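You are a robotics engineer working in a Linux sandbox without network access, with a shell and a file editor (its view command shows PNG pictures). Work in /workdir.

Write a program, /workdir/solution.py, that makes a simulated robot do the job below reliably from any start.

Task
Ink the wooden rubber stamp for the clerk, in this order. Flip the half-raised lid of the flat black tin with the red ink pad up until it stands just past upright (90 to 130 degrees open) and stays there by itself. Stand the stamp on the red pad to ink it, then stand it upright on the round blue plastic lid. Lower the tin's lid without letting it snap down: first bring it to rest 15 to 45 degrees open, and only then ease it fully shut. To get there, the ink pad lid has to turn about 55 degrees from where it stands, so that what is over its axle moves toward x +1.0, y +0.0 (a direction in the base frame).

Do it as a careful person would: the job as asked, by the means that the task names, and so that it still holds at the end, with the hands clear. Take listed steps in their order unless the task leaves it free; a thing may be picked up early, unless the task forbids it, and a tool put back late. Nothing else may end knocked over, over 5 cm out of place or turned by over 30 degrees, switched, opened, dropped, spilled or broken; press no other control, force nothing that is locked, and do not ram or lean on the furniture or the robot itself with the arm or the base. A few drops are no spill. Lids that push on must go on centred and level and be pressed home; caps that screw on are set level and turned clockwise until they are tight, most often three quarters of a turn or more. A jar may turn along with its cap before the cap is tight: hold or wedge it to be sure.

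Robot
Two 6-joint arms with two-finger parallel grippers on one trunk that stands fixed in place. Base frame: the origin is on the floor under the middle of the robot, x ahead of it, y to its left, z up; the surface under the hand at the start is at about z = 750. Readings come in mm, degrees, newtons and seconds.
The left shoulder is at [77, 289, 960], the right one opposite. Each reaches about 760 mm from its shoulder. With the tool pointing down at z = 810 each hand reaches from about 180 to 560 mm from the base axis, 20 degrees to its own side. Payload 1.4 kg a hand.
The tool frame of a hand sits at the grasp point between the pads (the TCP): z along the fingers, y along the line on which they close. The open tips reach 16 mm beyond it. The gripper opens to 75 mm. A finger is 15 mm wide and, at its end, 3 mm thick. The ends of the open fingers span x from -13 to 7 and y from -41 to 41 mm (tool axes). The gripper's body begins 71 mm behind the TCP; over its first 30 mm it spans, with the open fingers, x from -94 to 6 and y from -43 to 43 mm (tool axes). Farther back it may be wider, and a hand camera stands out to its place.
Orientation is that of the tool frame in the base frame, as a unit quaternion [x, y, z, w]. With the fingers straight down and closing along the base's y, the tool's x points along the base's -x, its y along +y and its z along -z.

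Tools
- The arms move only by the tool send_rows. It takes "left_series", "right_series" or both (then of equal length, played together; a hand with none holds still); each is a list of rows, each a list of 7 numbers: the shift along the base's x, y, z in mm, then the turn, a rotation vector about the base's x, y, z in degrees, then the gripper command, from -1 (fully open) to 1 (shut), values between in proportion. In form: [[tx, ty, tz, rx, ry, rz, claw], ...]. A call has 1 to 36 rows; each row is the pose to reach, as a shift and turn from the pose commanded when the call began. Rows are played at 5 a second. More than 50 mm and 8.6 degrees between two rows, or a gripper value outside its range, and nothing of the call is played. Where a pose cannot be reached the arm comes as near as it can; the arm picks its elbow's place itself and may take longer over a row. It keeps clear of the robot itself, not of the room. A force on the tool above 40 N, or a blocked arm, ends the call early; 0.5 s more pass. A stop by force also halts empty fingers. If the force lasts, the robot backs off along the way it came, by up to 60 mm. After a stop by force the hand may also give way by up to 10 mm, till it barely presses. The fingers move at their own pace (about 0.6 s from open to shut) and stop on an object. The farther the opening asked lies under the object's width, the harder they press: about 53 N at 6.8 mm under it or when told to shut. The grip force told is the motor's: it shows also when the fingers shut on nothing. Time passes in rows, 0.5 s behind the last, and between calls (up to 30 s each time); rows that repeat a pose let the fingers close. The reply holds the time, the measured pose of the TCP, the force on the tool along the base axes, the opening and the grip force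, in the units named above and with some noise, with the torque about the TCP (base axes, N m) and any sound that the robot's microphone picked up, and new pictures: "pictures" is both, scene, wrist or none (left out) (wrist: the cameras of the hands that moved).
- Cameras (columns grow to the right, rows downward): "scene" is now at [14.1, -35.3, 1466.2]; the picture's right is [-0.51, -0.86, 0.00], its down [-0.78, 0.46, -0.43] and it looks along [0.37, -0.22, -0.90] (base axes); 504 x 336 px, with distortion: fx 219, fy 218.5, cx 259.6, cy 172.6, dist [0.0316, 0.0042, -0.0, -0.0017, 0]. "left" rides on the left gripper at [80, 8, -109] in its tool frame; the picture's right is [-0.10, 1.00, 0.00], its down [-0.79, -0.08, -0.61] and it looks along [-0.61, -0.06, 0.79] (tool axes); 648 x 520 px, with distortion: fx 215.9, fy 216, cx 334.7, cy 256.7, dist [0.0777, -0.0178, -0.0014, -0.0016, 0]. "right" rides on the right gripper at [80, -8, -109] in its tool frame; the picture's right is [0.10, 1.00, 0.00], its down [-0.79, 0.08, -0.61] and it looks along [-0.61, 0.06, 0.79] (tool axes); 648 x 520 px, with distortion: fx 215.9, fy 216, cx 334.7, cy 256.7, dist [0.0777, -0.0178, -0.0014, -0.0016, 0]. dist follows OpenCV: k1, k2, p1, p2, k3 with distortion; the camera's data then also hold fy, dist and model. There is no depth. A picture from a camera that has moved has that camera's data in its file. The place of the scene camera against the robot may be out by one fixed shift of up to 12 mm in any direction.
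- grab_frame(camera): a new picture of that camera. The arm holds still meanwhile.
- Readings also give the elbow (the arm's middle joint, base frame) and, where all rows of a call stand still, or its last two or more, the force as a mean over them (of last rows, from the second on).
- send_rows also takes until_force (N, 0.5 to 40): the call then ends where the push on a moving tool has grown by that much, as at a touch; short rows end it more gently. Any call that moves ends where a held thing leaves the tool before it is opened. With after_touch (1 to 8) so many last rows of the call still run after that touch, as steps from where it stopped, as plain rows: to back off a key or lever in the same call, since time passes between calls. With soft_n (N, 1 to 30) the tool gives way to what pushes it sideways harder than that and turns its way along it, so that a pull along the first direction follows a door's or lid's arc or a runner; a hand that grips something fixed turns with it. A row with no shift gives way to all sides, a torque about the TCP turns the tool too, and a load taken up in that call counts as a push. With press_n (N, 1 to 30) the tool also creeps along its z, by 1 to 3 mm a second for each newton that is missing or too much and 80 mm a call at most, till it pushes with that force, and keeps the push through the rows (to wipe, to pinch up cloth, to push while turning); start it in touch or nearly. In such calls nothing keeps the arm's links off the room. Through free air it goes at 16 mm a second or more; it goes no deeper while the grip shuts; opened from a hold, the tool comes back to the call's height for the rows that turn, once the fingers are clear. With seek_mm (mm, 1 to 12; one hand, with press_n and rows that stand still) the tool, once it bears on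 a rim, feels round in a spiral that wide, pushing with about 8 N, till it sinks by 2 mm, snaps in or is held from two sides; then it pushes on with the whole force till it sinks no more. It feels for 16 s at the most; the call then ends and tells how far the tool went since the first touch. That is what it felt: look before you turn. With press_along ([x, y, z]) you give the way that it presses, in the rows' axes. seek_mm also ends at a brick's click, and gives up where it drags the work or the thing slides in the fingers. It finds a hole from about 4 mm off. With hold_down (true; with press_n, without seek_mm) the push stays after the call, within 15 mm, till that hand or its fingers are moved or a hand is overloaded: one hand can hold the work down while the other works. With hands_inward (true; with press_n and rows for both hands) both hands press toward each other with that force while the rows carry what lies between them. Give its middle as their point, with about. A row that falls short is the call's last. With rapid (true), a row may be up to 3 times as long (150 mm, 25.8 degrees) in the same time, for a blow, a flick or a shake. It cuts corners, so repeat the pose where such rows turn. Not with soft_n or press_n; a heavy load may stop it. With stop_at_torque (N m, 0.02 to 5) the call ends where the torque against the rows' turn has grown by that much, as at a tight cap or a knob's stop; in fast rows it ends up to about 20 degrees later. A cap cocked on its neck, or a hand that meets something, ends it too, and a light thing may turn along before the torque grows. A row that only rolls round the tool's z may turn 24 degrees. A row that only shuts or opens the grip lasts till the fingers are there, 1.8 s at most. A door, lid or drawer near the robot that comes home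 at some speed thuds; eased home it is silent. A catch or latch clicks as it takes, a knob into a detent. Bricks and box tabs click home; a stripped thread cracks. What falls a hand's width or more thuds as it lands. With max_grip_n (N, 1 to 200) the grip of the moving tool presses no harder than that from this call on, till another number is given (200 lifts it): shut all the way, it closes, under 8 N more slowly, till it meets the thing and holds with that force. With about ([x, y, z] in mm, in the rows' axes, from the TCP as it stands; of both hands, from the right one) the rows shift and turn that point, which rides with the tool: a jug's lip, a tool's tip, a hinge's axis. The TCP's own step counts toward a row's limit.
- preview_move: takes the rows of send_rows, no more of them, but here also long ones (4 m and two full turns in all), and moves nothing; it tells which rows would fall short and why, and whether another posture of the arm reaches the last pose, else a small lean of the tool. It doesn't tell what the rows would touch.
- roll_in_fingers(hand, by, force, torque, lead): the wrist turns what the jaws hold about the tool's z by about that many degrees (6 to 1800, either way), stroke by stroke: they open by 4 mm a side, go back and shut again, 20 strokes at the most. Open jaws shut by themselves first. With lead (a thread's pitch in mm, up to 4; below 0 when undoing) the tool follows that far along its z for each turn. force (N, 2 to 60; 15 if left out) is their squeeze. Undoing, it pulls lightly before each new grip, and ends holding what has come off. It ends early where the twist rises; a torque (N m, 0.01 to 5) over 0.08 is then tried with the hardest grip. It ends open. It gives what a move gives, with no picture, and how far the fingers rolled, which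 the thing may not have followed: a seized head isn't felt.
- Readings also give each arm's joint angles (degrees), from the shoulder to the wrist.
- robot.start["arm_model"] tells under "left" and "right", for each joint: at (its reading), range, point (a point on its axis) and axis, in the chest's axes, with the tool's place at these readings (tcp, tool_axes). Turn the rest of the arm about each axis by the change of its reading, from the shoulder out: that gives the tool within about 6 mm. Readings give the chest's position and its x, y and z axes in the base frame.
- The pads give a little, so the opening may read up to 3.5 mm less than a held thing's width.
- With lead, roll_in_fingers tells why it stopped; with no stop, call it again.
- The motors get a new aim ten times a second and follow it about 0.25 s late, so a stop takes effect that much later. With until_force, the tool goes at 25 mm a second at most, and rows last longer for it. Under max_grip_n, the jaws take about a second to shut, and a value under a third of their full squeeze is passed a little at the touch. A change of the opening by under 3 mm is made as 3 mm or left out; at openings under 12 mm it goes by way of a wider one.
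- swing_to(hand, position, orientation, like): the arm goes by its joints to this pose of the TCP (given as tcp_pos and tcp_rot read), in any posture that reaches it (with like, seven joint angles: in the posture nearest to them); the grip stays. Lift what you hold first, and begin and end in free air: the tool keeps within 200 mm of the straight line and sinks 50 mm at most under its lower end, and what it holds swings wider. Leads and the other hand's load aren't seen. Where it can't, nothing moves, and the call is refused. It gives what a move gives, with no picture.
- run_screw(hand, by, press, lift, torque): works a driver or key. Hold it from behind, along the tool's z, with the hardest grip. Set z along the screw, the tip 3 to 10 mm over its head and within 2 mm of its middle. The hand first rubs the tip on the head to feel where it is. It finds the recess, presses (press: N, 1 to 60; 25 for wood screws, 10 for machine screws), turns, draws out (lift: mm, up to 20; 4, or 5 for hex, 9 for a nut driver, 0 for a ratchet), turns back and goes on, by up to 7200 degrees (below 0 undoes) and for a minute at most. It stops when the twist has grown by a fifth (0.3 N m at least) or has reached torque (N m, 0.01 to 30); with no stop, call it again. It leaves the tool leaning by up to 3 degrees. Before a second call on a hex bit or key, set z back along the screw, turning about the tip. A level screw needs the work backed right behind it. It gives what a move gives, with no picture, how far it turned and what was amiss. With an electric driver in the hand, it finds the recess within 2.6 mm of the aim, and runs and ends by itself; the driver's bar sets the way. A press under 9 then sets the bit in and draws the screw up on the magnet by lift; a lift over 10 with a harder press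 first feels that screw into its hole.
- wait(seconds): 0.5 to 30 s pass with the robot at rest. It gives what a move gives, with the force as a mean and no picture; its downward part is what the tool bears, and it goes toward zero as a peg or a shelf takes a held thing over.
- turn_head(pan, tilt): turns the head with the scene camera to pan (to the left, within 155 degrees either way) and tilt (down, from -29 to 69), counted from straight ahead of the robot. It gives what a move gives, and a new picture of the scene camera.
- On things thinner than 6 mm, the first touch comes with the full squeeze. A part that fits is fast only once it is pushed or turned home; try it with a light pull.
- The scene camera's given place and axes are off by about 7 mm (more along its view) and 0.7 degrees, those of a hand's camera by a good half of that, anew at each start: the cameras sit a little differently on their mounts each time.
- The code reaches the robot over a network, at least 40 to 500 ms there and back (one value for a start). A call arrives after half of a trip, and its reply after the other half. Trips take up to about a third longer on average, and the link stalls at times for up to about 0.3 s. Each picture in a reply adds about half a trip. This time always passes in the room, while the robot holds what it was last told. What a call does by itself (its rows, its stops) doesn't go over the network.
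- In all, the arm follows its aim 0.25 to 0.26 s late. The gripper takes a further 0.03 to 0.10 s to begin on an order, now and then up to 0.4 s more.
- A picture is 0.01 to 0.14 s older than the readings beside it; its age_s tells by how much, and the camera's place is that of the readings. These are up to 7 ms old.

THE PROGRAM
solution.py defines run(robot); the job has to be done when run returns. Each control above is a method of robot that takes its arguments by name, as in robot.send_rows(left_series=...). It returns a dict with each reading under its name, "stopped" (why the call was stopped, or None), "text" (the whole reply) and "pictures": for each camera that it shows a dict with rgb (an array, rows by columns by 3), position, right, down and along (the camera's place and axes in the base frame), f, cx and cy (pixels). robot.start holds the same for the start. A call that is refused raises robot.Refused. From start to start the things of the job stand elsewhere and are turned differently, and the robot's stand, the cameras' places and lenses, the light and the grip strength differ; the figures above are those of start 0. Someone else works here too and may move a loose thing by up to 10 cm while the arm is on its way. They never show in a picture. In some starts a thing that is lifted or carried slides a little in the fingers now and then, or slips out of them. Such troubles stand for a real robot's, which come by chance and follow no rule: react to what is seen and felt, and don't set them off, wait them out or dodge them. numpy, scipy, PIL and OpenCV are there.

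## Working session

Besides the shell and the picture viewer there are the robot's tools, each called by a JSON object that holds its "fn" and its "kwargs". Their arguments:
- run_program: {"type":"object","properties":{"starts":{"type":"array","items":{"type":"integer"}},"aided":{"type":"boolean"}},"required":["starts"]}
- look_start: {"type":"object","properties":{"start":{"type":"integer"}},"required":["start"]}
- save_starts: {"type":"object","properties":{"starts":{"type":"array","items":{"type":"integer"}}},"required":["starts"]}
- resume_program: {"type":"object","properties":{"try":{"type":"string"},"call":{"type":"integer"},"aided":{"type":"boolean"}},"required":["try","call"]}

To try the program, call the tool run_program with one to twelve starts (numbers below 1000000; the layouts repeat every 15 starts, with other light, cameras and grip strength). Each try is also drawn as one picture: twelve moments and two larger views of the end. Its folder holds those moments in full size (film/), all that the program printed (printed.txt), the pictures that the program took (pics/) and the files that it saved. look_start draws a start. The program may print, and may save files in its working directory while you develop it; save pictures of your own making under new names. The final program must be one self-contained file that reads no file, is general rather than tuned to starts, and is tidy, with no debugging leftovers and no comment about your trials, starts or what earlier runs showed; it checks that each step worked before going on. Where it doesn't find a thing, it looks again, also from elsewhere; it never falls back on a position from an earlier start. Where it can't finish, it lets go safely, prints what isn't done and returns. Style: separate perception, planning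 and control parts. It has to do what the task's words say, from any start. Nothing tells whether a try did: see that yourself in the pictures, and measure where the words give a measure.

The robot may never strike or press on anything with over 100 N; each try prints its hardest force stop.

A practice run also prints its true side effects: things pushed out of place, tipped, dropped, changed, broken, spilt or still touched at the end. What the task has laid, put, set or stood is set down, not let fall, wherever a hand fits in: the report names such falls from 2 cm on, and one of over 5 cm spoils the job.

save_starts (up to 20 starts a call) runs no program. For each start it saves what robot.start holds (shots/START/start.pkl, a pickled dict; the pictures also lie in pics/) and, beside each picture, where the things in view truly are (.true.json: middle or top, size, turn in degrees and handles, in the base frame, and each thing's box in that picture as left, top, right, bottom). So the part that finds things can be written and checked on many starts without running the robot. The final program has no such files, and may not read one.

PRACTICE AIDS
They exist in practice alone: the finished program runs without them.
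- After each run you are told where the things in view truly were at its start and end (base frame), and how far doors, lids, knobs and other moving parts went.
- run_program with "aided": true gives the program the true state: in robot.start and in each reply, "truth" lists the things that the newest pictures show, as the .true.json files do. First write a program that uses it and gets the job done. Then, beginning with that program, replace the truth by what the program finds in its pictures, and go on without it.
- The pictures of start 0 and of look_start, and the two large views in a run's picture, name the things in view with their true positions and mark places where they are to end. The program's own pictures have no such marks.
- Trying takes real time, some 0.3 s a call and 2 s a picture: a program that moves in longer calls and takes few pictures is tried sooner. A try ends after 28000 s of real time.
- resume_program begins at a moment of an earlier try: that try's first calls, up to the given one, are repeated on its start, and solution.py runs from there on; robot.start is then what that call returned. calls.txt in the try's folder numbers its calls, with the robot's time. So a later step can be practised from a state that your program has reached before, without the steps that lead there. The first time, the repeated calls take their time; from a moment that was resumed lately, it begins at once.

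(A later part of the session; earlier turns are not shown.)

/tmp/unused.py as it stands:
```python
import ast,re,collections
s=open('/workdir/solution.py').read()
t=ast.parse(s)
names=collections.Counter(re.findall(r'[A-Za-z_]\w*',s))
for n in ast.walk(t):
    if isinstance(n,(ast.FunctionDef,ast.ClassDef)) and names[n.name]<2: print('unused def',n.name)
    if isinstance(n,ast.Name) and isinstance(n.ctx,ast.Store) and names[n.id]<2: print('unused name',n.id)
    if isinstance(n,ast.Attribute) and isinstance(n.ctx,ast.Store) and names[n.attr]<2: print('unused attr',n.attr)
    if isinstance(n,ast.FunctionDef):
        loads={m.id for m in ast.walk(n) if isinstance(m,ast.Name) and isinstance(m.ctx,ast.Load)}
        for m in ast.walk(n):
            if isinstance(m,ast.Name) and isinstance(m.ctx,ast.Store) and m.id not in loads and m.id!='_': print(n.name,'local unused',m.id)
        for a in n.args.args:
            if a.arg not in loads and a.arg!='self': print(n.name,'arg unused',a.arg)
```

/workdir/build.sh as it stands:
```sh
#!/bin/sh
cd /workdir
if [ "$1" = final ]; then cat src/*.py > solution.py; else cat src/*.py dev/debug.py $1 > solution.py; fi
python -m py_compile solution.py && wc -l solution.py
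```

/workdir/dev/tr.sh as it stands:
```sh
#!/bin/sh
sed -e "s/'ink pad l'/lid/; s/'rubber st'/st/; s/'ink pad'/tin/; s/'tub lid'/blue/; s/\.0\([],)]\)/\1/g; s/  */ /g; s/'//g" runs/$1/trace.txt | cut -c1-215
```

{"fn": "run_program", "kwargs": {"starts": [39,44,45,46,47], "aided": true}}

```text
start 39: the program ran to its end; ended at 251 s after 140 calls; force stops 0; side effects: none; picture: runs/022_start39/film.png
truly, at the start (base frame, mm): ink pad lid middle [491.0, 150.0, 796.0], turned to 54.9 degrees (shut 0.0, open 180.0); rubber stamp middle [562.0, 66.0, 789.0], turned -101.0 degrees; ink pad middle [470.0, 150.0, 757.0], turned -90.0 degrees; tub lid middle [400.0, -50.0, 755.0], turned -90.0 degrees; stiff large envelope middle [572.0, 400.0, 820.0], turned -82.0 degrees; large envelope middle [573.0, 407.0, 826.0], its own corners [[405.0, 484.0, 826.0], [439.0, 278.0, 826.0], [741.0, 329.0, 826.0], [706.0, 535.0, 826.0]], 100% lying open; stiff large envelope middle [573.0, 405.0, 824.0], turned -82.0 degrees; stiff large envelope middle [574.0, 400.0, 821.0], turned -82.0 degrees; stiff large envelope middle [571.0, 406.0, 823.0], turned -82.0 degrees; stiff large envelope middle [570.0, 404.0, 819.0], turned -82.0 degrees; stiff large envelope middle [571.0, 402.0, 817.0], turned -82.0 degrees; stiff large envelope middle [571.0, 402.0, 816.0], turned -82.0 degrees; large envelope middle [579.0, 405.0, 827.0], its own corners [[411.0, 483.0, 829.0], [446.0, 277.0, 827.0], [747.0, 327.0, 829.0], [713.0, 533.0, 826.0]], 100% lying open; stiff large envelope middle [571.0, 406.0, 815.0], turned -82.0 degrees; stiff large envelope middle [571.0, 406.0, 813.0], turned -82.0 degrees; stiff large envelope middle [567.0, 413.0, 809.0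], turned -82.0 degrees
truly, at the end (base frame, mm): ink pad lid middle [468.0, 177.0, 769.0], turned to -0.0 degrees (shut 0.0, open 180.0); rubber stamp middle [398.0, -50.0, 800.0], turned -102.0 degrees; ink pad middle [468.0, 177.0, 757.0], turned -73.0 degrees; tub lid middle [400.0, -50.0, 755.0], turned -90.0 degrees; stiff large envelope middle [571.0, 406.0, 823.0], turned -82.0 degrees; large envelope middle [573.0, 407.0, 826.0], its own corners [[405.0, 484.0, 826.0], [439.0, 278.0, 826.0], [741.0, 329.0, 826.0], [706.0, 535.0, 826.0]], 100% lying open; stiff large envelope middle [573.0, 405.0, 824.0], turned -82.0 degrees; stiff large envelope middle [570.0, 404.0, 819.0], turned -82.0 degrees; stiff large envelope middle [572.0, 400.0, 820.0], turned -82.0 degrees; stiff large envelope middle [574.0, 400.0, 821.0], turned -82.0 degrees; stiff large envelope middle [571.0, 402.0, 817.0], turned -82.0 degrees; stiff large envelope middle [571.0, 402.0, 816.0], turned -82.0 degrees; stiff large envelope middle [571.0, 406.0, 815.0], turned -82.0 degrees; stiff large envelope middle [571.0, 406.0, 813.0], turned -82.0 degrees; stiff large envelope middle [567.0, 413.0, 809.0], turned -82.0 degrees; stiff large envelope middle [566.0, 414.0, 808.0], turned -82.0 degrees
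truly, parts that move: ink pad lid turns from 0 (shut) to 180 (open) degrees: 54.9 at the start, 0 to 107.3 on the way, -0 at the end; desk drawer slides from 0 (shut) to 320 (open) mm: 21 at the start, 21 to 21 on the way, 21 at the end
INJECTED delivery 1 tin [53.1 10.6  0. ]
Done.

start 44: the program ran to its end; ended at 237 s after 131 calls; force stops 0; side effects: none; picture: runs/022_start44/film.png
truly, at the start (base frame, mm): ink pad lid middle [541.0, 150.0, 796.0], turned to 54.9 degrees (shut 0.0, open 180.0); rubber stamp middle [673.0, 4.0, 789.0], turned -83.0 degrees; ink pad middle [520.0, 150.0, 757.0], turned -90.0 degrees; tub lid middle [450.0, -50.0, 755.0], turned -90.0 degrees; stiff large envelope middle [622.0, 400.0, 820.0], turned -82.0 degrees; stiff large envelope middle [624.0, 400.0, 821.0], turned -82.0 degrees; stiff large envelope middle [620.0, 404.0, 819.0], turned -82.0 degrees; stiff large envelope middle [621.0, 406.0, 823.0], turned -82.0 degrees; stiff large envelope middle [623.0, 405.0, 824.0], turned -82.0 degrees; large envelope middle [623.0, 407.0, 826.0], its own corners [[455.0, 484.0, 826.0], [489.0, 278.0, 826.0], [791.0, 329.0, 826.0], [756.0, 535.0, 826.0]], 100% lying open; stiff large envelope middle [621.0, 402.0, 817.0], turned -82.0 degrees; stiff large envelope middle [621.0, 402.0, 816.0], turned -82.0 degrees; stiff large envelope middle [621.0, 406.0, 815.0], turned -82.0 degrees; stiff large envelope middle [621.0, 406.0, 813.0], turned -82.0 degrees; large envelope middle [629.0, 405.0, 827.0], its own corners [[461.0, 483.0, 829.0], [496.0, 277.0, 827.0], [797.0, 327.0, 829.0], [763.0, 533.0, 826.0]], 100% lying open; stiff large envelope middle [617.0, 413.0, 809.0], turned -82.0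 degrees
truly, at the end (base frame, mm): ink pad lid middle [521.0, 150.0, 769.0], turned to -0.0 degrees (shut 0.0, open 180.0); rubber stamp middle [450.0, -51.0, 800.0], turned -108.0 degrees; ink pad middle [521.0, 150.0, 757.0], turned -90.0 degrees; tub lid middle [450.0, -50.0, 755.0], turned -90.0 degrees; stiff large envelope middle [621.0, 406.0, 823.0], turned -82.0 degrees; large envelope middle [623.0, 407.0, 826.0], its own corners [[455.0, 484.0, 826.0], [489.0, 278.0, 826.0], [791.0, 329.0, 826.0], [756.0, 535.0, 826.0]], 100% lying open; stiff large envelope middle [620.0, 404.0, 819.0], turned -82.0 degrees; stiff large envelope middle [623.0, 405.0, 824.0], turned -82.0 degrees; stiff large envelope middle [622.0, 400.0, 820.0], turned -82.0 degrees; stiff large envelope middle [624.0, 400.0, 821.0], turned -82.0 degrees; stiff large envelope middle [621.0, 402.0, 817.0], turned -82.0 degrees; stiff large envelope middle [621.0, 402.0, 816.0], turned -82.0 degrees; stiff large envelope middle [621.0, 406.0, 815.0], turned -82.0 degrees; stiff large envelope middle [617.0, 413.0, 809.0], turned -82.0 degrees; stiff large envelope middle [621.0, 406.0, 813.0], turned -82.0 degrees; stiff large envelope middle [616.0, 414.0, 808.0], turned -82.0 degrees
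truly, parts that move: ink pad lid turns from 0 (shut) to 180 (open) degrees: 54.9 at the start, -0 to 105.5 on the way, -0 at the end; desk drawer slides from 0 (shut) to 320 (open) mm: 21 at the start, 21 to 21 on the way, 21 at the end
INJECTED grasp 1 stamp [-48.2 -69.3   0. ]
Trouble: the stamp has been moved
Done.

start 45: the program ran to its end; ended at 223 s after 121 calls; force stops 0; side effects: none; picture: runs/022_start45/film.png
truly, at the start (base frame, mm): ink pad lid middle [441.0, 50.0, 796.0], turned to 54.9 degrees (shut 0.0, open 180.0); rubber stamp middle [574.0, -168.0, 789.0], turned -83.0 degrees; ink pad middle [420.0, 50.0, 757.0], turned -90.0 degrees; tub lid middle [350.0, -150.0, 755.0], turned -90.0 degrees; stiff large envelope middle [522.0, 300.0, 820.0], turned -82.0 degrees; stiff large envelope middle [524.0, 300.0, 821.0], turned -82.0 degrees; stiff large envelope middle [520.0, 304.0, 819.0], turned -82.0 degrees; stiff large envelope middle [523.0, 305.0, 824.0], turned -82.0 degrees; stiff large envelope middle [521.0, 306.0, 823.0], turned -82.0 degrees; stiff large envelope middle [521.0, 302.0, 817.0], turned -82.0 degrees; large envelope middle [523.0, 307.0, 826.0], its own corners [[355.0, 384.0, 826.0], [389.0, 178.0, 826.0], [691.0, 229.0, 826.0], [656.0, 435.0, 826.0]], 100% lying open; stiff large envelope middle [521.0, 302.0, 816.0], turned -82.0 degrees; stiff large envelope middle [521.0, 306.0, 815.0], turned -82.0 degrees; large envelope middle [529.0, 305.0, 827.0], its own corners [[361.0, 383.0, 829.0], [396.0, 177.0, 827.0], [697.0, 227.0, 829.0], [663.0, 433.0, 826.0]], 100% lying open; stiff large envelope middle [521.0, 306.0, 813.0], turned -82.0 degrees; stiff large envelope middle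 [517.0, 313.0, 809.0], turned -82.0 degrees
truly, at the end (base frame, mm): ink pad lid middle [420.0, 50.0, 769.0], turned to -0.0 degrees (shut 0.0, open 180.0); rubber stamp middle [349.0, -152.0, 800.0], turned -99.0 degrees; ink pad middle [420.0, 50.0, 757.0], turned -90.0 degrees; tub lid middle [350.0, -150.0, 755.0], turned -90.0 degrees; large envelope middle [523.0, 307.0, 826.0], its own corners [[355.0, 384.0, 826.0], [389.0, 178.0, 826.0], [691.0, 229.0, 826.0], [656.0, 435.0, 826.0]], 100% lying open; stiff large envelope middle [521.0, 306.0, 823.0], turned -82.0 degrees; stiff large envelope middle [523.0, 305.0, 824.0], turned -82.0 degrees; stiff large envelope middle [520.0, 304.0, 819.0], turned -82.0 degrees; stiff large envelope middle [522.0, 300.0, 820.0], turned -82.0 degrees; stiff large envelope middle [524.0, 300.0, 821.0], turned -82.0 degrees; stiff large envelope middle [521.0, 302.0, 817.0], turned -82.0 degrees; stiff large envelope middle [517.0, 313.0, 809.0], turned -82.0 degrees; stiff large envelope middle [521.0, 302.0, 816.0], turned -82.0 degrees; stiff large envelope middle [521.0, 306.0, 815.0], turned -82.0 degrees; stiff large envelope middle [516.0, 314.0, 808.0], turned -82.0 degrees; stiff large envelope middle [518.0, 314.0, 811.0], turned -82.0 degrees
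truly, parts that move: ink pad lid turns from 0 (shut) to 180 (open) degrees: 54.9 at the start, -0 to 106.5 on the way, -0 at the end; desk drawer slides from 0 (shut) to 320 (open) mm: 21 at the start, 21 to 21 on the way, 21 at the end
INJECTED push 2 tin [-17.1 -48.2   0. ]
Trouble: the tin has been moved
Done.

start 46: the program ran to its end; ended at 252 s after 128 calls; force stops 0; side effects: none; picture: runs/022_start46/film.png
truly, at the start (base frame, mm): ink pad lid middle [441.0, 150.0, 796.0], turned to 54.9 degrees (shut 0.0, open 180.0); rubber stamp middle [516.0, -66.0, 789.0], turned 51.0 degrees; ink pad middle [420.0, 150.0, 757.0], turned -90.0 degrees; tub lid middle [350.0, -50.0, 755.0], turned -90.0 degrees; stiff large envelope middle [522.0, 400.0, 820.0], turned -82.0 degrees; stiff large envelope middle [523.0, 405.0, 824.0], turned -82.0 degrees; large envelope middle [523.0, 407.0, 826.0], its own corners [[355.0, 484.0, 826.0], [389.0, 278.0, 826.0], [691.0, 329.0, 826.0], [656.0, 535.0, 826.0]], 100% lying open; stiff large envelope middle [524.0, 400.0, 821.0], turned -82.0 degrees; stiff large envelope middle [521.0, 406.0, 823.0], turned -82.0 degrees; stiff large envelope middle [520.0, 404.0, 819.0], turned -82.0 degrees; stiff large envelope middle [521.0, 402.0, 817.0], turned -82.0 degrees; stiff large envelope middle [521.0, 402.0, 816.0], turned -82.0 degrees; large envelope middle [529.0, 405.0, 827.0], its own corners [[361.0, 483.0, 829.0], [396.0, 277.0, 827.0], [697.0, 327.0, 829.0], [663.0, 533.0, 826.0]], 100% lying open; stiff large envelope middle [521.0, 406.0, 815.0], turned -82.0 degrees; stiff large envelope middle [521.0, 406.0, 813.0], turned -82.0 degrees; stiff large envelope middle [517.0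, 413.0, 809.0], turned -82.0 degrees
truly, at the end (base frame, mm): ink pad lid middle [420.0, 150.0, 769.0], turned to -0.0 degrees (shut 0.0, open 180.0); rubber stamp middle [348.0, -51.0, 800.0], turned 55.0 degrees; ink pad middle [420.0, 150.0, 757.0], turned -90.0 degrees; tub lid middle [350.0, -50.0, 755.0], turned -90.0 degrees; large envelope middle [523.0, 407.0, 826.0], its own corners [[355.0, 484.0, 826.0], [389.0, 278.0, 826.0], [691.0, 329.0, 826.0], [656.0, 535.0, 826.0]], 100% lying open; stiff large envelope middle [521.0, 406.0, 823.0], turned -82.0 degrees; stiff large envelope middle [523.0, 405.0, 824.0], turned -82.0 degrees; stiff large envelope middle [520.0, 404.0, 819.0], turned -82.0 degrees; stiff large envelope middle [522.0, 400.0, 820.0], turned -82.0 degrees; stiff large envelope middle [524.0, 400.0, 821.0], turned -82.0 degrees; stiff large envelope middle [521.0, 402.0, 817.0], turned -82.0 degrees; stiff large envelope middle [521.0, 402.0, 816.0], turned -82.0 degrees; stiff large envelope middle [521.0, 406.0, 815.0], turned -82.0 degrees; large envelope middle [529.0, 405.0, 827.0], its own corners [[361.0, 483.0, 829.0], [396.0, 277.0, 827.0], [697.0, 327.0, 829.0], [663.0, 533.0, 826.0]], 100% lying open; stiff large envelope middle [521.0, 406.0, 813.0], turned -82.0 degrees; stiff large envelope middle [517.0, 413.0, 809.0], turned -82.0 degrees
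truly, parts that move: ink pad lid turns from 0 (shut) to 180 (open) degrees: 54.9 at the start, -0 to 105.2 on the way, -0 at the end; desk drawer slides from 0 (shut) to 320 (open) mm: 21 at the start, 21 to 21 on the way, 21 at the end
INJECTED grasp 1 stamp [27.2 61.5  0. ]
Trouble: the stamp has been moved
Done.

start 47: the program ran to its end; ended at 232 s after 133 calls; force stops 0; side effects: none; picture: runs/022_start47/film.png
truly, at the start (base frame, mm): ink pad lid middle [491.0, 150.0, 796.0], turned to 54.9 degrees (shut 0.0, open 180.0); rubber stamp middle [644.0, -21.0, 789.0], turned 98.0 degrees; ink pad middle [470.0, 150.0, 757.0], turned -90.0 degrees; tub lid middle [400.0, -50.0, 755.0], turned -90.0 degrees; stiff large envelope middle [572.0, 401.0, 820.0], turned -82.0 degrees; stiff large envelope middle [574.0, 400.0, 821.0], turned -82.0 degrees; stiff large envelope middle [573.0, 405.0, 824.0], turned -82.0 degrees; large envelope middle [573.0, 407.0, 826.0], its own corners [[404.0, 484.0, 826.0], [439.0, 278.0, 826.0], [741.0, 329.0, 826.0], [706.0, 535.0, 826.0]], 100% lying open; stiff large envelope middle [571.0, 406.0, 823.0], turned -82.0 degrees; stiff large envelope middle [570.0, 404.0, 819.0], turned -82.0 degrees; stiff large envelope middle [571.0, 402.0, 817.0], turned -82.0 degrees; stiff large envelope middle [571.0, 402.0, 816.0], turned -82.0 degrees; large envelope middle [579.0, 405.0, 827.0], its own corners [[411.0, 483.0, 829.0], [446.0, 277.0, 827.0], [747.0, 327.0, 829.0], [713.0, 533.0, 826.0]], 100% lying open; stiff large envelope middle [571.0, 407.0, 815.0], turned -82.0 degrees; stiff large envelope middle [571.0, 406.0, 813.0], turned -82.0 degrees; stiff large envelope middle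 [567.0, 413.0, 809.0], turned -82.0 degrees
truly, at the end (base frame, mm): ink pad lid middle [471.0, 150.0, 769.0], turned to -0.0 degrees (shut 0.0, open 180.0); rubber stamp middle [399.0, -49.0, 800.0], turned 68.0 degrees; ink pad middle [471.0, 150.0, 757.0], turned -90.0 degrees; tub lid middle [400.0, -50.0, 755.0], turned -90.0 degrees; stiff large envelope middle [571.0, 406.0, 823.0], turned -82.0 degrees; large envelope middle [573.0, 407.0, 826.0], its own corners [[404.0, 484.0, 826.0], [439.0, 278.0, 826.0], [741.0, 329.0, 826.0], [706.0, 535.0, 826.0]], 100% lying open; stiff large envelope middle [573.0, 405.0, 824.0], turned -82.0 degrees; stiff large envelope middle [570.0, 404.0, 819.0], turned -82.0 degrees; stiff large envelope middle [572.0, 401.0, 820.0], turned -82.0 degrees; stiff large envelope middle [574.0, 400.0, 821.0], turned -82.0 degrees; stiff large envelope middle [571.0, 402.0, 817.0], turned -82.0 degrees; stiff large envelope middle [571.0, 402.0, 816.0], turned -82.0 degrees; stiff large envelope middle [571.0, 407.0, 815.0], turned -82.0 degrees; stiff large envelope middle [571.0, 406.0, 813.0], turned -82.0 degrees; stiff large envelope middle [567.0, 413.0, 809.0], turned -82.0 degrees; large envelope middle [579.0, 405.0, 827.0], its own corners [[411.0, 483.0, 829.0], [446.0, 277.0, 827.0], [747.0, 327.0, 829.0], [713.0, 533.0, 826.0]], 100% lying open
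truly, parts that move: ink pad lid turns from 0 (shut) to 180 (open) degrees: 54.9 at the start, -0 to 106.8 on the way, -0 at the end; desk drawer slides from 0 (shut) to 320 (open) mm: 21 at the start, 21 to 21 on the way, 21 at the end
INJECTED delivery 2 blue [76.5 37.7  0. ]
Done.
```

```bash
cd /workdir && grep -c SEE runs/022*/trace.txt; grep -h '!!' runs/022*/trace.txt | cut -c1-200; sh dev/tr.sh 022_start39 | grep SEE | sed -n 8,18p | cut -c1-170; ./build.sh final && cp solution.py /workdir/dev/final_candidate_1.py && awk 'length>120{print FILENAME": "FNR": "length}' solution.py; python /tmp/unused.py; grep -n -i -E 'truth|open\(|pickle|start [0-9]|trial' solution.py
```

```text
runs/022_start39/trace.txt:45
runs/022_start44/trace.txt:43
runs/022_start45/trace.txt:42
runs/022_start46/trace.txt:45
runs/022_start47/trace.txt:44
[18] SEE left 0.3s [blue, stamp, tin] [0.95/248/1, 0.97/108/2, 0.96/87/1] tab 749.7 tin [470.7 149.9 -0.1 105.3] +-0.3 blue [399.8 -49.8] stamp None [562.5 65.6 812.8] ya
[20] SEE left 0.3s [blue, stamp, tin] [0.95/330/3, 0.98/88/1, 0.84/88/0] tab 749.6 tin [470.3 150.2 -0.1 105.4] +-0.7 blue [399.7 -49.5] stamp None [562.2 66. 812.6] yaw 
[28] SEE left 0.2s [blue, stamp, tin] [0.95/296/5, 0.97/110/2, 0.83/95/0] tab 749.5 tin [470.3 150.5 -0.1 105.5] +-0.4 blue [399.9 -49.3] stamp left [561.9 65.4 840.7] ya
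[30] SEE left 0.2s [blue, stamp] [0.00/1/0X, 0.96/141/1, 0.87/123/0] tab 749.5 tin [523.3 161.1 -0. 105.5] +-0.4 blue [399.9 -49.3] stamp left [531.8 39.8 839.3] yaw -102
[31] SEE left 1.1s [blue, stamp, tin] [0.00/0/0X, 0.96/141/0, 0.87/124/0, 0.84/111/0] tab 749.5 tin [466. 151.3 -0.5 2.3] +-6.2 blue [400. -49.1] stamp left [531.8 39.9 8
[33] SEE left 0.2s [blue, stamp] [0.24/39/4X, 0.95/105/14, 0.78/111/0] tab 749.5 tin [466.2 151.4 -0.6 2.5] +-6.2 blue [400.1 -49. ] stamp left [539. 72.8 844.9] yaw -92 
[34] SEE left 1.4s [blue, stamp, tin] [0.24/38/1X, 0.95/105/0, 0.78/111/0, 0.90/145/0] tab 749.5 tin [474.2 158.5 4. -1.7] +-2.9 blue [400. -49.] stamp left [538.9 72.6 8
[36] SEE left 0.2s [blue, stamp] [0.08/16/0X, 0.99/151/0, 0.86/124/1] tab 749.5 tin [474.3 158.4 3.9 -1.7] +-2.9 blue [400. -49.] stamp left [510. 107.3 845. ] yaw -90 ti
[37] SEE left 1.4s [blue, stamp, tin] [0.09/17/0X, 0.99/149/0, 0.86/125/0, 0.82/332/4] tab 749.5 tin [466.7 178.6 16. 103.9] +-0.4 blue [400.2 -49. ] stamp left [509.7 10
[51] SEE left 0.6s [blue, stamp, tin] [0.87/268/13, 0.99/159/21, 0.44/50/9X, 0.98/124/4] tab 749.7 tin [467. 178.1 16.4 106.7] +-0.5 blue [400.1 -49.1] stamp None [510.7 
[54] SEE left 0.2s [blue, stamp, tin] [0.90/314/3, 0.95/178/9, 0.98/118/0] tab 749.8 tin [467.3 177.8 16.7 107.5] +-0.3 blue [400. -49.1] stamp None [510.7 97.9 817.6] ya
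1603 solution.py
unused def __getitem__
646:        trial, slopes = belief.copy(), np.zeros((len(outline.pixels), len(belief.values)))
648:            trial.values[index] += 0.01
649:            frames = self._frames(trial)
653:            trial.values[index] = belief.values[index]
```

{"fn": "run_program", "kwargs": {"starts": [1005,1006,1007,1008,1009,1010,1011,1012]}}

```text
start 1005: the program ran to its end; ended at 211 s after 117 calls; force stops 0; side effects: none; picture: runs/023_start1005/film.png
truly, at the start (base frame, mm): ink pad lid middle [441.0, 50.0, 796.0], turned to 54.9 degrees (shut 0.0, open 180.0); rubber stamp middle [574.0, -168.0, 789.0], turned -83.0 degrees; ink pad middle [420.0, 50.0, 757.0], turned -90.0 degrees; tub lid middle [350.0, -150.0, 755.0], turned -90.0 degrees; stiff large envelope middle [522.0, 300.0, 820.0], turned -82.0 degrees; stiff large envelope middle [524.0, 300.0, 821.0], turned -82.0 degrees; stiff large envelope middle [523.0, 305.0, 824.0], turned -82.0 degrees; large envelope middle [523.0, 307.0, 826.0], its own corners [[355.0, 384.0, 826.0], [389.0, 178.0, 826.0], [691.0, 229.0, 826.0], [656.0, 435.0, 826.0]], 100% lying open; stiff large envelope middle [521.0, 306.0, 823.0], turned -82.0 degrees; stiff large envelope middle [520.0, 304.0, 819.0], turned -82.0 degrees; stiff large envelope middle [521.0, 302.0, 817.0], turned -82.0 degrees; stiff large envelope middle [521.0, 302.0, 816.0], turned -82.0 degrees; large envelope middle [529.0, 305.0, 827.0], its own corners [[361.0, 383.0, 829.0], [396.0, 177.0, 827.0], [697.0, 227.0, 829.0], [663.0, 433.0, 826.0]], 100% lying open; stiff large envelope middle [521.0, 306.0, 815.0], turned -82.0 degrees; stiff large envelope middle [521.0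, 306.0, 813.0], turned -82.0 degrees; stiff large envelope middle [517.0, 313.0, 809.0], turned -82.0 degrees
truly, at the end (base frame, mm): ink pad lid middle [420.0, 50.0, 769.0], turned to -0.0 degrees (shut 0.0, open 180.0); rubber stamp middle [349.0, -152.0, 800.0], turned -87.0 degrees; ink pad middle [420.0, 50.0, 757.0], turned -90.0 degrees; tub lid middle [350.0, -150.0, 755.0], turned -90.0 degrees; large envelope middle [523.0, 307.0, 826.0], its own corners [[355.0, 384.0, 826.0], [389.0, 178.0, 826.0], [691.0, 229.0, 826.0], [656.0, 435.0, 826.0]], 100% lying open; stiff large envelope middle [521.0, 306.0, 823.0], turned -82.0 degrees; stiff large envelope middle [523.0, 305.0, 824.0], turned -82.0 degrees; stiff large envelope middle [520.0, 304.0, 819.0], turned -82.0 degrees; stiff large envelope middle [522.0, 300.0, 820.0], turned -82.0 degrees; stiff large envelope middle [524.0, 300.0, 821.0], turned -82.0 degrees; stiff large envelope middle [521.0, 302.0, 817.0], turned -82.0 degrees; stiff large envelope middle [517.0, 313.0, 809.0], turned -82.0 degrees; stiff large envelope middle [521.0, 302.0, 816.0], turned -82.0 degrees; stiff large envelope middle [516.0, 314.0, 808.0], turned -82.0 degrees; stiff large envelope middle [521.0, 306.0, 815.0], turned -82.0 degrees; stiff large envelope middle [518.0, 314.0, 811.0], turned -82.0 degrees
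truly, parts that move: ink pad lid turns from 0 (shut) to 180 (open) degrees: 54.9 at the start, -0 to 104.8 on the way, -0 at the end; desk drawer slides from 0 (shut) to 320 (open) mm: 21 at the start, 21 to 21 on the way, 21 at the end
Done.

start 1006: the program ran to its end; ended at 203 s after 107 calls; force stops 0; side effects: none; picture: runs/023_start1006/film.png
truly, at the start (base frame, mm): ink pad lid middle [441.0, 150.0, 796.0], turned to 54.9 degrees (shut 0.0, open 180.0); rubber stamp middle [516.0, -66.0, 789.0], turned 51.0 degrees; ink pad middle [420.0, 150.0, 757.0], turned -90.0 degrees; tub lid middle [350.0, -50.0, 755.0], turned -90.0 degrees; stiff large envelope middle [522.0, 401.0, 820.0], turned -82.0 degrees; stiff large envelope middle [524.0, 400.0, 821.0], turned -82.0 degrees; stiff large envelope middle [523.0, 405.0, 824.0], turned -82.0 degrees; large envelope middle [523.0, 407.0, 826.0], its own corners [[354.0, 484.0, 826.0], [389.0, 278.0, 826.0], [691.0, 329.0, 826.0], [656.0, 535.0, 826.0]], 100% lying open; stiff large envelope middle [521.0, 406.0, 823.0], turned -82.0 degrees; stiff large envelope middle [520.0, 404.0, 819.0], turned -82.0 degrees; stiff large envelope middle [521.0, 402.0, 817.0], turned -82.0 degrees; stiff large envelope middle [521.0, 402.0, 816.0], turned -82.0 degrees; large envelope middle [529.0, 405.0, 827.0], its own corners [[361.0, 483.0, 829.0], [396.0, 277.0, 827.0], [697.0, 327.0, 829.0], [663.0, 533.0, 826.0]], 100% lying open; stiff large envelope middle [521.0, 407.0, 815.0], turned -82.0 degrees; stiff large envelope middle [521.0, 406.0, 813.0], turned -82.0 degrees; stiff large envelope middle [517.0, 413.0, 809.0], turned -82.0 degrees
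truly, at the end (base frame, mm): ink pad lid middle [420.0, 150.0, 769.0], turned to -0.0 degrees (shut 0.0, open 180.0); rubber stamp middle [347.0, -50.0, 800.0], turned 56.0 degrees; ink pad middle [420.0, 150.0, 757.0], turned -90.0 degrees; tub lid middle [350.0, -50.0, 755.0], turned -90.0 degrees; large envelope middle [523.0, 407.0, 826.0], its own corners [[354.0, 484.0, 826.0], [389.0, 278.0, 826.0], [691.0, 329.0, 826.0], [656.0, 535.0, 826.0]], 100% lying open; stiff large envelope middle [521.0, 406.0, 823.0], turned -82.0 degrees; stiff large envelope middle [523.0, 405.0, 824.0], turned -82.0 degrees; stiff large envelope middle [520.0, 404.0, 819.0], turned -82.0 degrees; stiff large envelope middle [522.0, 401.0, 820.0], turned -82.0 degrees; stiff large envelope middle [524.0, 400.0, 821.0], turned -82.0 degrees; stiff large envelope middle [521.0, 402.0, 817.0], turned -82.0 degrees; stiff large envelope middle [521.0, 402.0, 816.0], turned -82.0 degrees; stiff large envelope middle [521.0, 407.0, 815.0], turned -82.0 degrees; large envelope middle [529.0, 405.0, 827.0], its own corners [[361.0, 483.0, 829.0], [396.0, 277.0, 827.0], [697.0, 327.0, 829.0], [663.0, 533.0, 826.0]], 100% lying open; stiff large envelope middle [521.0, 406.0, 813.0], turned -82.0 degrees; stiff large envelope middle [517.0, 413.0, 809.0], turned -82.0 degrees
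truly, parts that move: ink pad lid turns from 0 (shut) to 180 (open) degrees: 54.9 at the start, -0 to 105.3 on the way, -0 at the end; desk drawer slides from 0 (shut) to 320 (open) mm: 21 at the start, 21 to 21 on the way, 21 at the end
Done.

start 1007: the program ran to its end; ended at 217 s after 118 calls; force stops 0; side effects: none; picture: runs/023_start1007/film.png
truly, at the start (base frame, mm): ink pad lid middle [491.0, 150.0, 796.0], turned to 54.9 degrees (shut 0.0, open 180.0); rubber stamp middle [644.0, -21.0, 789.0], turned 98.0 degrees; ink pad middle [470.0, 150.0, 757.0], turned -90.0 degrees; tub lid middle [400.0, -50.0, 755.0], turned -90.0 degrees; large envelope middle [573.0, 407.0, 826.0], its own corners [[404.0, 484.0, 826.0], [439.0, 278.0, 826.0], [741.0, 329.0, 826.0], [706.0, 535.0, 826.0]], 100% lying open; stiff large envelope middle [571.0, 406.0, 823.0], turned -82.0 degrees; stiff large envelope middle [573.0, 405.0, 824.0], turned -82.0 degrees; stiff large envelope middle [572.0, 401.0, 820.0], turned -82.0 degrees; stiff large envelope middle [570.0, 404.0, 819.0], turned -82.0 degrees; stiff large envelope middle [574.0, 400.0, 821.0], turned -82.0 degrees; stiff large envelope middle [571.0, 402.0, 817.0], turned -82.0 degrees; stiff large envelope middle [571.0, 402.0, 816.0], turned -82.0 degrees; stiff large envelope middle [571.0, 407.0, 815.0], turned -82.0 degrees; large envelope middle [579.0, 405.0, 827.0], its own corners [[411.0, 483.0, 829.0], [446.0, 277.0, 827.0], [747.0, 327.0, 829.0], [713.0, 533.0, 826.0]], 100% lying open; stiff large envelope middle [571.0, 406.0, 813.0], turned -82.0 degrees; stiff large envelope middle [567.0, 413.0, 809.0], turned -82.0 degrees
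truly, at the end (base frame, mm): ink pad lid middle [470.0, 150.0, 769.0], turned to -0.0 degrees (shut 0.0, open 180.0); rubber stamp middle [400.0, -52.0, 800.0], turned 63.0 degrees; ink pad middle [470.0, 150.0, 757.0], turned -90.0 degrees; tub lid middle [400.0, -50.0, 755.0], turned -90.0 degrees; stiff large envelope middle [571.0, 406.0, 823.0], turned -82.0 degrees; large envelope middle [573.0, 407.0, 826.0], its own corners [[404.0, 484.0, 826.0], [439.0, 278.0, 826.0], [741.0, 329.0, 826.0], [706.0, 535.0, 826.0]], 100% lying open; stiff large envelope middle [573.0, 405.0, 824.0], turned -82.0 degrees; stiff large envelope middle [570.0, 404.0, 819.0], turned -82.0 degrees; stiff large envelope middle [572.0, 401.0, 820.0], turned -82.0 degrees; stiff large envelope middle [574.0, 400.0, 821.0], turned -82.0 degrees; stiff large envelope middle [571.0, 402.0, 817.0], turned -82.0 degrees; stiff large envelope middle [571.0, 402.0, 816.0], turned -82.0 degrees; stiff large envelope middle [571.0, 407.0, 815.0], turned -82.0 degrees; stiff large envelope middle [571.0, 406.0, 813.0], turned -82.0 degrees; stiff large envelope middle [567.0, 413.0, 809.0], turned -82.0 degrees; large envelope middle [579.0, 405.0, 827.0], its own corners [[411.0, 483.0, 829.0], [446.0, 277.0, 827.0], [747.0, 327.0, 829.0], [713.0, 533.0, 826.0]], 100% lying open
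truly, parts that move: ink pad lid turns from 0 (shut) to 180 (open) degrees: 54.9 at the start, -0 to 105.2 on the way, -0 at the end; desk drawer slides from 0 (shut) to 320 (open) mm: 21 at the start, 21 to 21 on the way, 21 at the end
Done.

start 1008: the program ran to its end; ended at 44 s after 27 calls; force stops 0; side effects: none; picture: runs/023_start1008/film.png
truly, at the start (base frame, mm): ink pad lid middle [441.0, 100.0, 796.0], turned to 54.9 degrees (shut 0.0, open 180.0); rubber stamp middle [460.0, -16.0, 789.0], turned 158.0 degrees; ink pad middle [420.0, 100.0, 757.0], turned -90.0 degrees; tub lid middle [350.0, -100.0, 755.0], turned -90.0 degrees; stiff large envelope middle [523.0, 355.0, 824.0], turned -82.0 degrees; stiff large envelope middle [522.0, 350.0, 820.0], turned -82.0 degrees; large envelope middle [523.0, 357.0, 826.0], its own corners [[355.0, 434.0, 826.0], [389.0, 228.0, 826.0], [691.0, 279.0, 826.0], [656.0, 485.0, 826.0]], 100% lying open; stiff large envelope middle [524.0, 350.0, 821.0], turned -82.0 degrees; stiff large envelope middle [521.0, 356.0, 823.0], turned -82.0 degrees; stiff large envelope middle [520.0, 354.0, 819.0], turned -82.0 degrees; stiff large envelope middle [521.0, 352.0, 817.0], turned -82.0 degrees; stiff large envelope middle [521.0, 352.0, 816.0], turned -82.0 degrees; large envelope middle [529.0, 355.0, 827.0], its own corners [[361.0, 433.0, 829.0], [396.0, 227.0, 827.0], [697.0, 277.0, 829.0], [663.0, 483.0, 826.0]], 100% lying open; stiff large envelope middle [521.0, 356.0, 815.0], turned -82.0 degrees; stiff large envelope middle [521.0, 356.0, 813.0], turned -82.0 degrees; stiff large envelope middle [517.0, 363.0, 809.0], turned -82.0 degrees
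truly, at the end (base frame, mm): ink pad lid middle [532.0, 135.0, 796.0], turned to 54.3 degrees (shut 0.0, open 180.0); rubber stamp middle [460.0, -16.0, 789.0], turned 158.0 degrees; ink pad middle [511.0, 138.0, 757.0], turned -97.0 degrees; tub lid middle [350.0, -100.0, 755.0], turned -90.0 degrees; large envelope middle [523.0, 357.0, 826.0], its own corners [[355.0, 434.0, 826.0], [389.0, 228.0, 826.0], [691.0, 279.0, 826.0], [656.0, 485.0, 826.0]], 100% lying open; stiff large envelope middle [521.0, 356.0, 823.0], turned -82.0 degrees; stiff large envelope middle [523.0, 355.0, 824.0], turned -82.0 degrees; stiff large envelope middle [520.0, 354.0, 819.0], turned -82.0 degrees; stiff large envelope middle [522.0, 350.0, 820.0], turned -82.0 degrees; stiff large envelope middle [524.0, 350.0, 821.0], turned -82.0 degrees; stiff large envelope middle [521.0, 352.0, 817.0], turned -82.0 degrees; stiff large envelope middle [521.0, 352.0, 816.0], turned -82.0 degrees; stiff large envelope middle [521.0, 356.0, 815.0], turned -82.0 degrees; stiff large envelope middle [517.0, 363.0, 809.0], turned -82.0 degrees; large envelope middle [529.0, 355.0, 827.0], its own corners [[361.0, 433.0, 829.0], [396.0, 227.0, 827.0], [697.0, 277.0, 829.0], [663.0, 483.0, 826.0]], 100% lying open; stiff large envelope middle [521.0, 356.0, 813.0], turned -82.0 degrees
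truly, parts that move: ink pad lid turns from 0 (shut) to 180 (open) degrees: 54.9 at the start, 54.3 to 54.9 on the way, 54.3 at the end; desk drawer slides from 0 (shut) to 320 (open) mm: 21 at the start, 21 to 21 on the way, 21 at the end
Trouble: the tin has been moved
Trouble: the lid is too low to get under
Trouble: the lid is too low to get under
Trouble: the lid is too low to get under
Trouble: the lid is too low to get under
Trouble: the lid is too low to get under
Trouble: the lid is too low to get under
Trouble: the lid is too low to get under
Not done: open the lid; stand the stamp on the pad; stand the stamp on the blue lid; lower the lid part way; shut the lid; see that the stamp still stands on the blue lid

start 1009: the program ran to its end; ended at 258 s after 122 calls; force stops 0; side effects: none; picture: runs/023_start1009/film.png
truly, at the start (base frame, mm): ink pad lid middle [541.0, 50.0, 796.0], turned to 54.9 degrees (shut 0.0, open 180.0); rubber stamp middle [625.0, -200.0, 789.0], turned -24.0 degrees; ink pad middle [520.0, 50.0, 757.0], turned -90.0 degrees; tub lid middle [450.0, -150.0, 755.0], turned -90.0 degrees; stiff large envelope middle [622.0, 300.0, 820.0], turned -82.0 degrees; stiff large envelope middle [624.0, 300.0, 821.0], turned -82.0 degrees; stiff large envelope middle [620.0, 304.0, 819.0], turned -82.0 degrees; stiff large envelope middle [621.0, 306.0, 823.0], turned -82.0 degrees; stiff large envelope middle [623.0, 305.0, 824.0], turned -82.0 degrees; large envelope middle [623.0, 307.0, 826.0], its own corners [[455.0, 384.0, 826.0], [489.0, 178.0, 826.0], [791.0, 229.0, 826.0], [756.0, 435.0, 826.0]], 100% lying open; stiff large envelope middle [621.0, 302.0, 817.0], turned -82.0 degrees; stiff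 large envelope middle [621.0, 302.0, 816.0], turned -82.0 degrees; stiff large envelope middle [621.0, 306.0, 815.0], turned -82.0 degrees; stiff large envelope middle [621.0, 306.0, 813.0], turned -82.0 degrees; large envelope middle [629.0, 305.0, 827.0], its own corners [[461.0, 383.0, 829.0], [496.0, 177.0, 827.0], [797.0, 227.0, 829.0], [763.0, 433.0, 826.0]], 100% lying open; stiff large envelope middle [617.0, 313.0, 809.0], turned -82.0 degrees
truly, at the end (base frame, mm): ink pad lid middle [520.0, 50.0, 769.0], turned to -0.0 degrees (shut 0.0, open 180.0); rubber stamp middle [450.0, -150.0, 800.0], turned 65.0 degrees; ink pad middle [520.0, 50.0, 757.0], turned -90.0 degrees; tub lid middle [450.0, -150.0, 755.0], turned -90.0 degrees; large envelope middle [623.0, 307.0, 826.0], its own corners [[455.0, 384.0, 826.0], [489.0, 178.0, 826.0], [791.0, 229.0, 826.0], [756.0, 435.0, 826.0]], 100% lying open; stiff large envelope middle [621.0, 306.0, 823.0], turned -82.0 degrees; stiff large envelope middle [623.0, 305.0, 824.0], turned -82.0 degrees; stiff large envelope middle [620.0, 304.0, 819.0], turned -82.0 degrees; stiff large envelope middle [617.0, 313.0, 809.0], turned -82.0 degrees; stiff large envelope middle [616.0, 314.0, 808.0], turned -82.0 degrees; stiff large envelope middle [622.0, 300.0, 820.0], turned -82.0 degrees; stiff large envelope middle [618.0, 314.0, 811.0], turned -82.0 degrees; stiff large envelope middle [621.0, 302.0, 817.0], turned -82.0 degrees; stiff large envelope middle [616.0, 314.0, 807.0], turned -82.0 degrees; stiff large envelope middle [624.0, 300.0, 821.0], turned -82.0 degrees; stiff large envelope middle [621.0, 302.0, 816.0], turned -82.0 degrees
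truly, parts that move: ink pad lid turns from 0 (shut) to 180 (open) degrees: 54.9 at the start, -0 to 106.6 on the way, -0 at the end; desk drawer slides from 0 (shut) to 320 (open) mm: 21 at the start, 21 to 21 on the way, 21 at the end
Done.

start 1010: the program ran to its end; ended at 235 s after 118 calls; force stops 0; side effects: none; picture: runs/023_start1010/film.png
truly, at the start (base frame, mm): ink pad lid middle [541.0, 150.0, 796.0], turned to 54.9 degrees (shut 0.0, open 180.0); rubber stamp middle [611.0, 83.0, 789.0], turned 110.0 degrees; ink pad middle [520.0, 150.0, 757.0], turned -90.0 degrees; tub lid middle [450.0, -50.0, 755.0], turned -90.0 degrees; stiff large envelope middle [622.0, 400.0, 820.0], turned -82.0 degrees; stiff large envelope middle [621.0, 406.0, 823.0], turned -82.0 degrees; large envelope middle [623.0, 407.0, 826.0], its own corners [[455.0, 484.0, 826.0], [489.0, 278.0, 826.0], [791.0, 329.0, 826.0], [756.0, 535.0, 826.0]], 100% lying open; stiff large envelope middle [623.0, 405.0, 824.0], turned -82.0 degrees; stiff large envelope middle [620.0, 404.0, 819.0], turned -82.0 degrees; stiff large envelope middle [624.0, 400.0, 821.0], turned -82.0 degrees; stiff large envelope middle [621.0, 402.0, 817.0], turned -82.0 degrees; stiff large envelope middle [621.0, 402.0, 816.0], turned -82.0 degrees; stiff large envelope middle [621.0, 406.0, 815.0], turned -82.0 degrees; stiff large envelope middle [621.0, 406.0, 813.0], turned -82.0 degrees; large envelope middle [629.0, 405.0, 827.0], its own corners [[461.0, 483.0, 829.0], [496.0, 277.0, 827.0], [797.0, 327.0, 829.0], [763.0, 533.0, 826.0]], 100% lying open; stiff large envelope middle [617.0, 413.0, 809.0], turned -82.0 degrees
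truly, at the end (base frame, mm): ink pad lid middle [505.0, 86.0, 769.0], turned to -0.0 degrees (shut 0.0, open 180.0); rubber stamp middle [449.0, -50.0, 800.0], turned 75.0 degrees; ink pad middle [505.0, 86.0, 757.0], turned -86.0 degrees; tub lid middle [450.0, -50.0, 755.0], turned -90.0 degrees; stiff large envelope middle [621.0, 406.0, 823.0], turned -82.0 degrees; large envelope middle [623.0, 407.0, 826.0], its own corners [[455.0, 484.0, 826.0], [489.0, 278.0, 826.0], [791.0, 329.0, 826.0], [756.0, 535.0, 826.0]], 100% lying open; stiff large envelope middle [620.0, 404.0, 819.0], turned -82.0 degrees; stiff large envelope middle [623.0, 405.0, 824.0], turned -82.0 degrees; stiff large envelope middle [622.0, 400.0, 820.0], turned -82.0 degrees; stiff large envelope middle [624.0, 400.0, 821.0], turned -82.0 degrees; stiff large envelope middle [621.0, 402.0, 817.0], turned -82.0 degrees; stiff large envelope middle [621.0, 402.0, 816.0], turned -82.0 degrees; stiff large envelope middle [621.0, 406.0, 815.0], turned -82.0 degrees; stiff large envelope middle [617.0, 413.0, 809.0], turned -82.0 degrees; stiff large envelope middle [621.0, 406.0, 813.0], turned -82.0 degrees; stiff large envelope middle [616.0, 414.0, 808.0], turned -82.0 degrees
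truly, parts that move: ink pad lid turns from 0 (shut) to 180 (open) degrees: 54.9 at the start, -0 to 106.5 on the way, -0 at the end; desk drawer slides from 0 (shut) to 320 (open) mm: 21 at the start, 21 to 21 on the way, 21 at the end
Trouble: the tin has been moved
Done.

start 1011: the program ran to its end; ended at 213 s after 112 calls; force stops 0; side effects: none; picture: runs/023_start1011/film.png
truly, at the start (base frame, mm): ink pad lid middle [491.0, 100.0, 796.0], turned to 54.9 degrees (shut 0.0, open 180.0); rubber stamp middle [586.0, -43.0, 789.0], turned -138.0 degrees; ink pad middle [470.0, 100.0, 757.0], turned -90.0 degrees; tub lid middle [400.0, -100.0, 755.0], turned -90.0 degrees; stiff large envelope middle [572.0, 350.0, 820.0], turned -82.0 degrees; stiff large envelope middle [574.0, 350.0, 821.0], turned -82.0 degrees; stiff large envelope middle [573.0, 355.0, 824.0], turned -82.0 degrees; stiff large envelope middle [571.0, 356.0, 823.0], turned -82.0 degrees; stiff large envelope middle [570.0, 354.0, 819.0], turned -82.0 degrees; large envelope middle [573.0, 357.0, 826.0], its own corners [[405.0, 434.0, 826.0], [439.0, 228.0, 826.0], [741.0, 279.0, 826.0], [706.0, 485.0, 826.0]], 100% lying open; stiff large envelope middle [571.0, 352.0, 817.0], turned -82.0 degrees; stiff large envelope middle [571.0, 352.0, 816.0], turned -82.0 degrees; stiff large envelope middle [571.0, 356.0, 815.0], turned -82.0 degrees; large envelope middle [579.0, 355.0, 827.0], its own corners [[411.0, 433.0, 829.0], [446.0, 227.0, 827.0], [747.0, 277.0, 829.0], [713.0, 483.0, 826.0]], 100% lying open; stiff large envelope middle [571.0, 356.0, 813.0], turned -82.0 degrees; stiff large envelope middle [567.0, 363.0, 809.0], turned -82.0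 degrees
truly, at the end (base frame, mm): ink pad lid middle [470.0, 100.0, 769.0], turned to -0.0 degrees (shut 0.0, open 180.0); rubber stamp middle [399.0, -100.0, 800.0], turned -113.0 degrees; ink pad middle [470.0, 100.0, 757.0], turned -90.0 degrees; tub lid middle [400.0, -100.0, 755.0], turned -90.0 degrees; large envelope middle [573.0, 357.0, 826.0], its own corners [[405.0, 434.0, 826.0], [439.0, 228.0, 826.0], [741.0, 279.0, 826.0], [706.0, 485.0, 826.0]], 100% lying open; stiff large envelope middle [571.0, 356.0, 823.0], turned -82.0 degrees; stiff large envelope middle [573.0, 355.0, 824.0], turned -82.0 degrees; stiff large envelope middle [570.0, 354.0, 819.0], turned -82.0 degrees; stiff large envelope middle [572.0, 350.0, 820.0], turned -82.0 degrees; stiff large envelope middle [574.0, 350.0, 821.0], turned -82.0 degrees; stiff large envelope middle [571.0, 352.0, 817.0], turned -82.0 degrees; stiff large envelope middle [571.0, 352.0, 816.0], turned -82.0 degrees; stiff large envelope middle [571.0, 356.0, 815.0], turned -82.0 degrees; stiff large envelope middle [567.0, 363.0, 809.0], turned -82.0 degrees; stiff large envelope middle [566.0, 364.0, 808.0], turned -82.0 degrees; stiff large envelope middle [571.0, 356.0, 813.0], turned -82.0 degrees
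truly, parts that move: ink pad lid turns from 0 (shut) to 180 (open) degrees: 54.9 at the start, -0 to 106.5 on the way, -0 at the end; desk drawer slides from 0 (shut) to 320 (open) mm: 21 at the start, 21 to 21 on the way, 21 at the end
Done.

start 1012: the program ran to its end; ended at 222 s after 116 calls; force stops 0; side effects: none; picture: runs/023_start1012/film.png
truly, at the start (base frame, mm): ink pad lid middle [491.0, 50.0, 796.0], turned to 54.9 degrees (shut 0.0, open 180.0); rubber stamp middle [599.0, -131.0, 789.0], turned 155.0 degrees; ink pad middle [470.0, 50.0, 757.0], turned -90.0 degrees; tub lid middle [400.0, -150.0, 755.0], turned -90.0 degrees; stiff large envelope middle [572.0, 300.0, 820.0], turned -82.0 degrees; stiff large envelope middle [574.0, 300.0, 821.0], turned -82.0 degrees; stiff large envelope middle [570.0, 304.0, 819.0], turned -82.0 degrees; stiff large envelope middle [571.0, 306.0, 823.0], turned -82.0 degrees; stiff large envelope middle [573.0, 305.0, 824.0], turned -82.0 degrees; stiff large envelope middle [571.0, 302.0, 816.0], turned -82.0 degrees; large envelope middle [573.0, 307.0, 826.0], its own corners [[405.0, 384.0, 826.0], [439.0, 178.0, 826.0], [741.0, 229.0, 826.0], [706.0, 435.0, 826.0]], 100% lying open; stiff large envelope middle [571.0, 306.0, 813.0], turned -82.0 degrees; large envelope middle [579.0, 305.0, 827.0], its own corners [[411.0, 383.0, 829.0], [446.0, 177.0, 827.0], [747.0, 227.0, 829.0], [713.0, 433.0, 826.0]], 100% lying open; stiff large envelope middle [567.0, 313.0, 809.0], turned -82.0 degrees; stiff large envelope middle [566.0, 314.0, 808.0], turned -82.0 degrees; stiff large envelope middle [564.0, 310.0, 797.0], turned -84.0 degrees
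truly, at the end (base frame, mm): ink pad lid middle [471.0, 50.0, 769.0], turned to -0.0 degrees (shut 0.0, open 180.0); rubber stamp middle [399.0, -151.0, 800.0], turned 99.0 degrees; ink pad middle [471.0, 50.0, 757.0], turned -90.0 degrees; tub lid middle [400.0, -150.0, 755.0], turned -90.0 degrees; large envelope middle [573.0, 307.0, 826.0], its own corners [[405.0, 384.0, 826.0], [439.0, 178.0, 826.0], [741.0, 229.0, 826.0], [706.0, 435.0, 826.0]], 100% lying open; stiff large envelope middle [571.0, 306.0, 823.0], turned -82.0 degrees; stiff large envelope middle [573.0, 305.0, 824.0], turned -82.0 degrees; stiff large envelope middle [570.0, 304.0, 819.0], turned -82.0 degrees; stiff large envelope middle [572.0, 300.0, 820.0], turned -82.0 degrees; stiff large envelope middle [567.0, 313.0, 809.0], turned -82.0 degrees; stiff large envelope middle [574.0, 300.0, 821.0], turned -82.0 degrees; stiff large envelope middle [571.0, 302.0, 817.0], turned -82.0 degrees; stiff large envelope middle [566.0, 314.0, 808.0], turned -82.0 degrees; stiff large envelope middle [571.0, 302.0, 816.0], turned -82.0 degrees; stiff large envelope middle [568.0, 314.0, 811.0], turned -82.0 degrees; stiff large envelope middle [571.0, 306.0, 815.0], turned -82.0 degrees
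truly, parts that move: ink pad lid turns from 0 (shut) to 180 (open) degrees: 54.9 at the start, -0 to 103.8 on the way, -0 at the end; desk drawer slides from 0 (shut) to 320 (open) mm: 21 at the start, 21 to 21 on the way, 21 at the end
Done.
```

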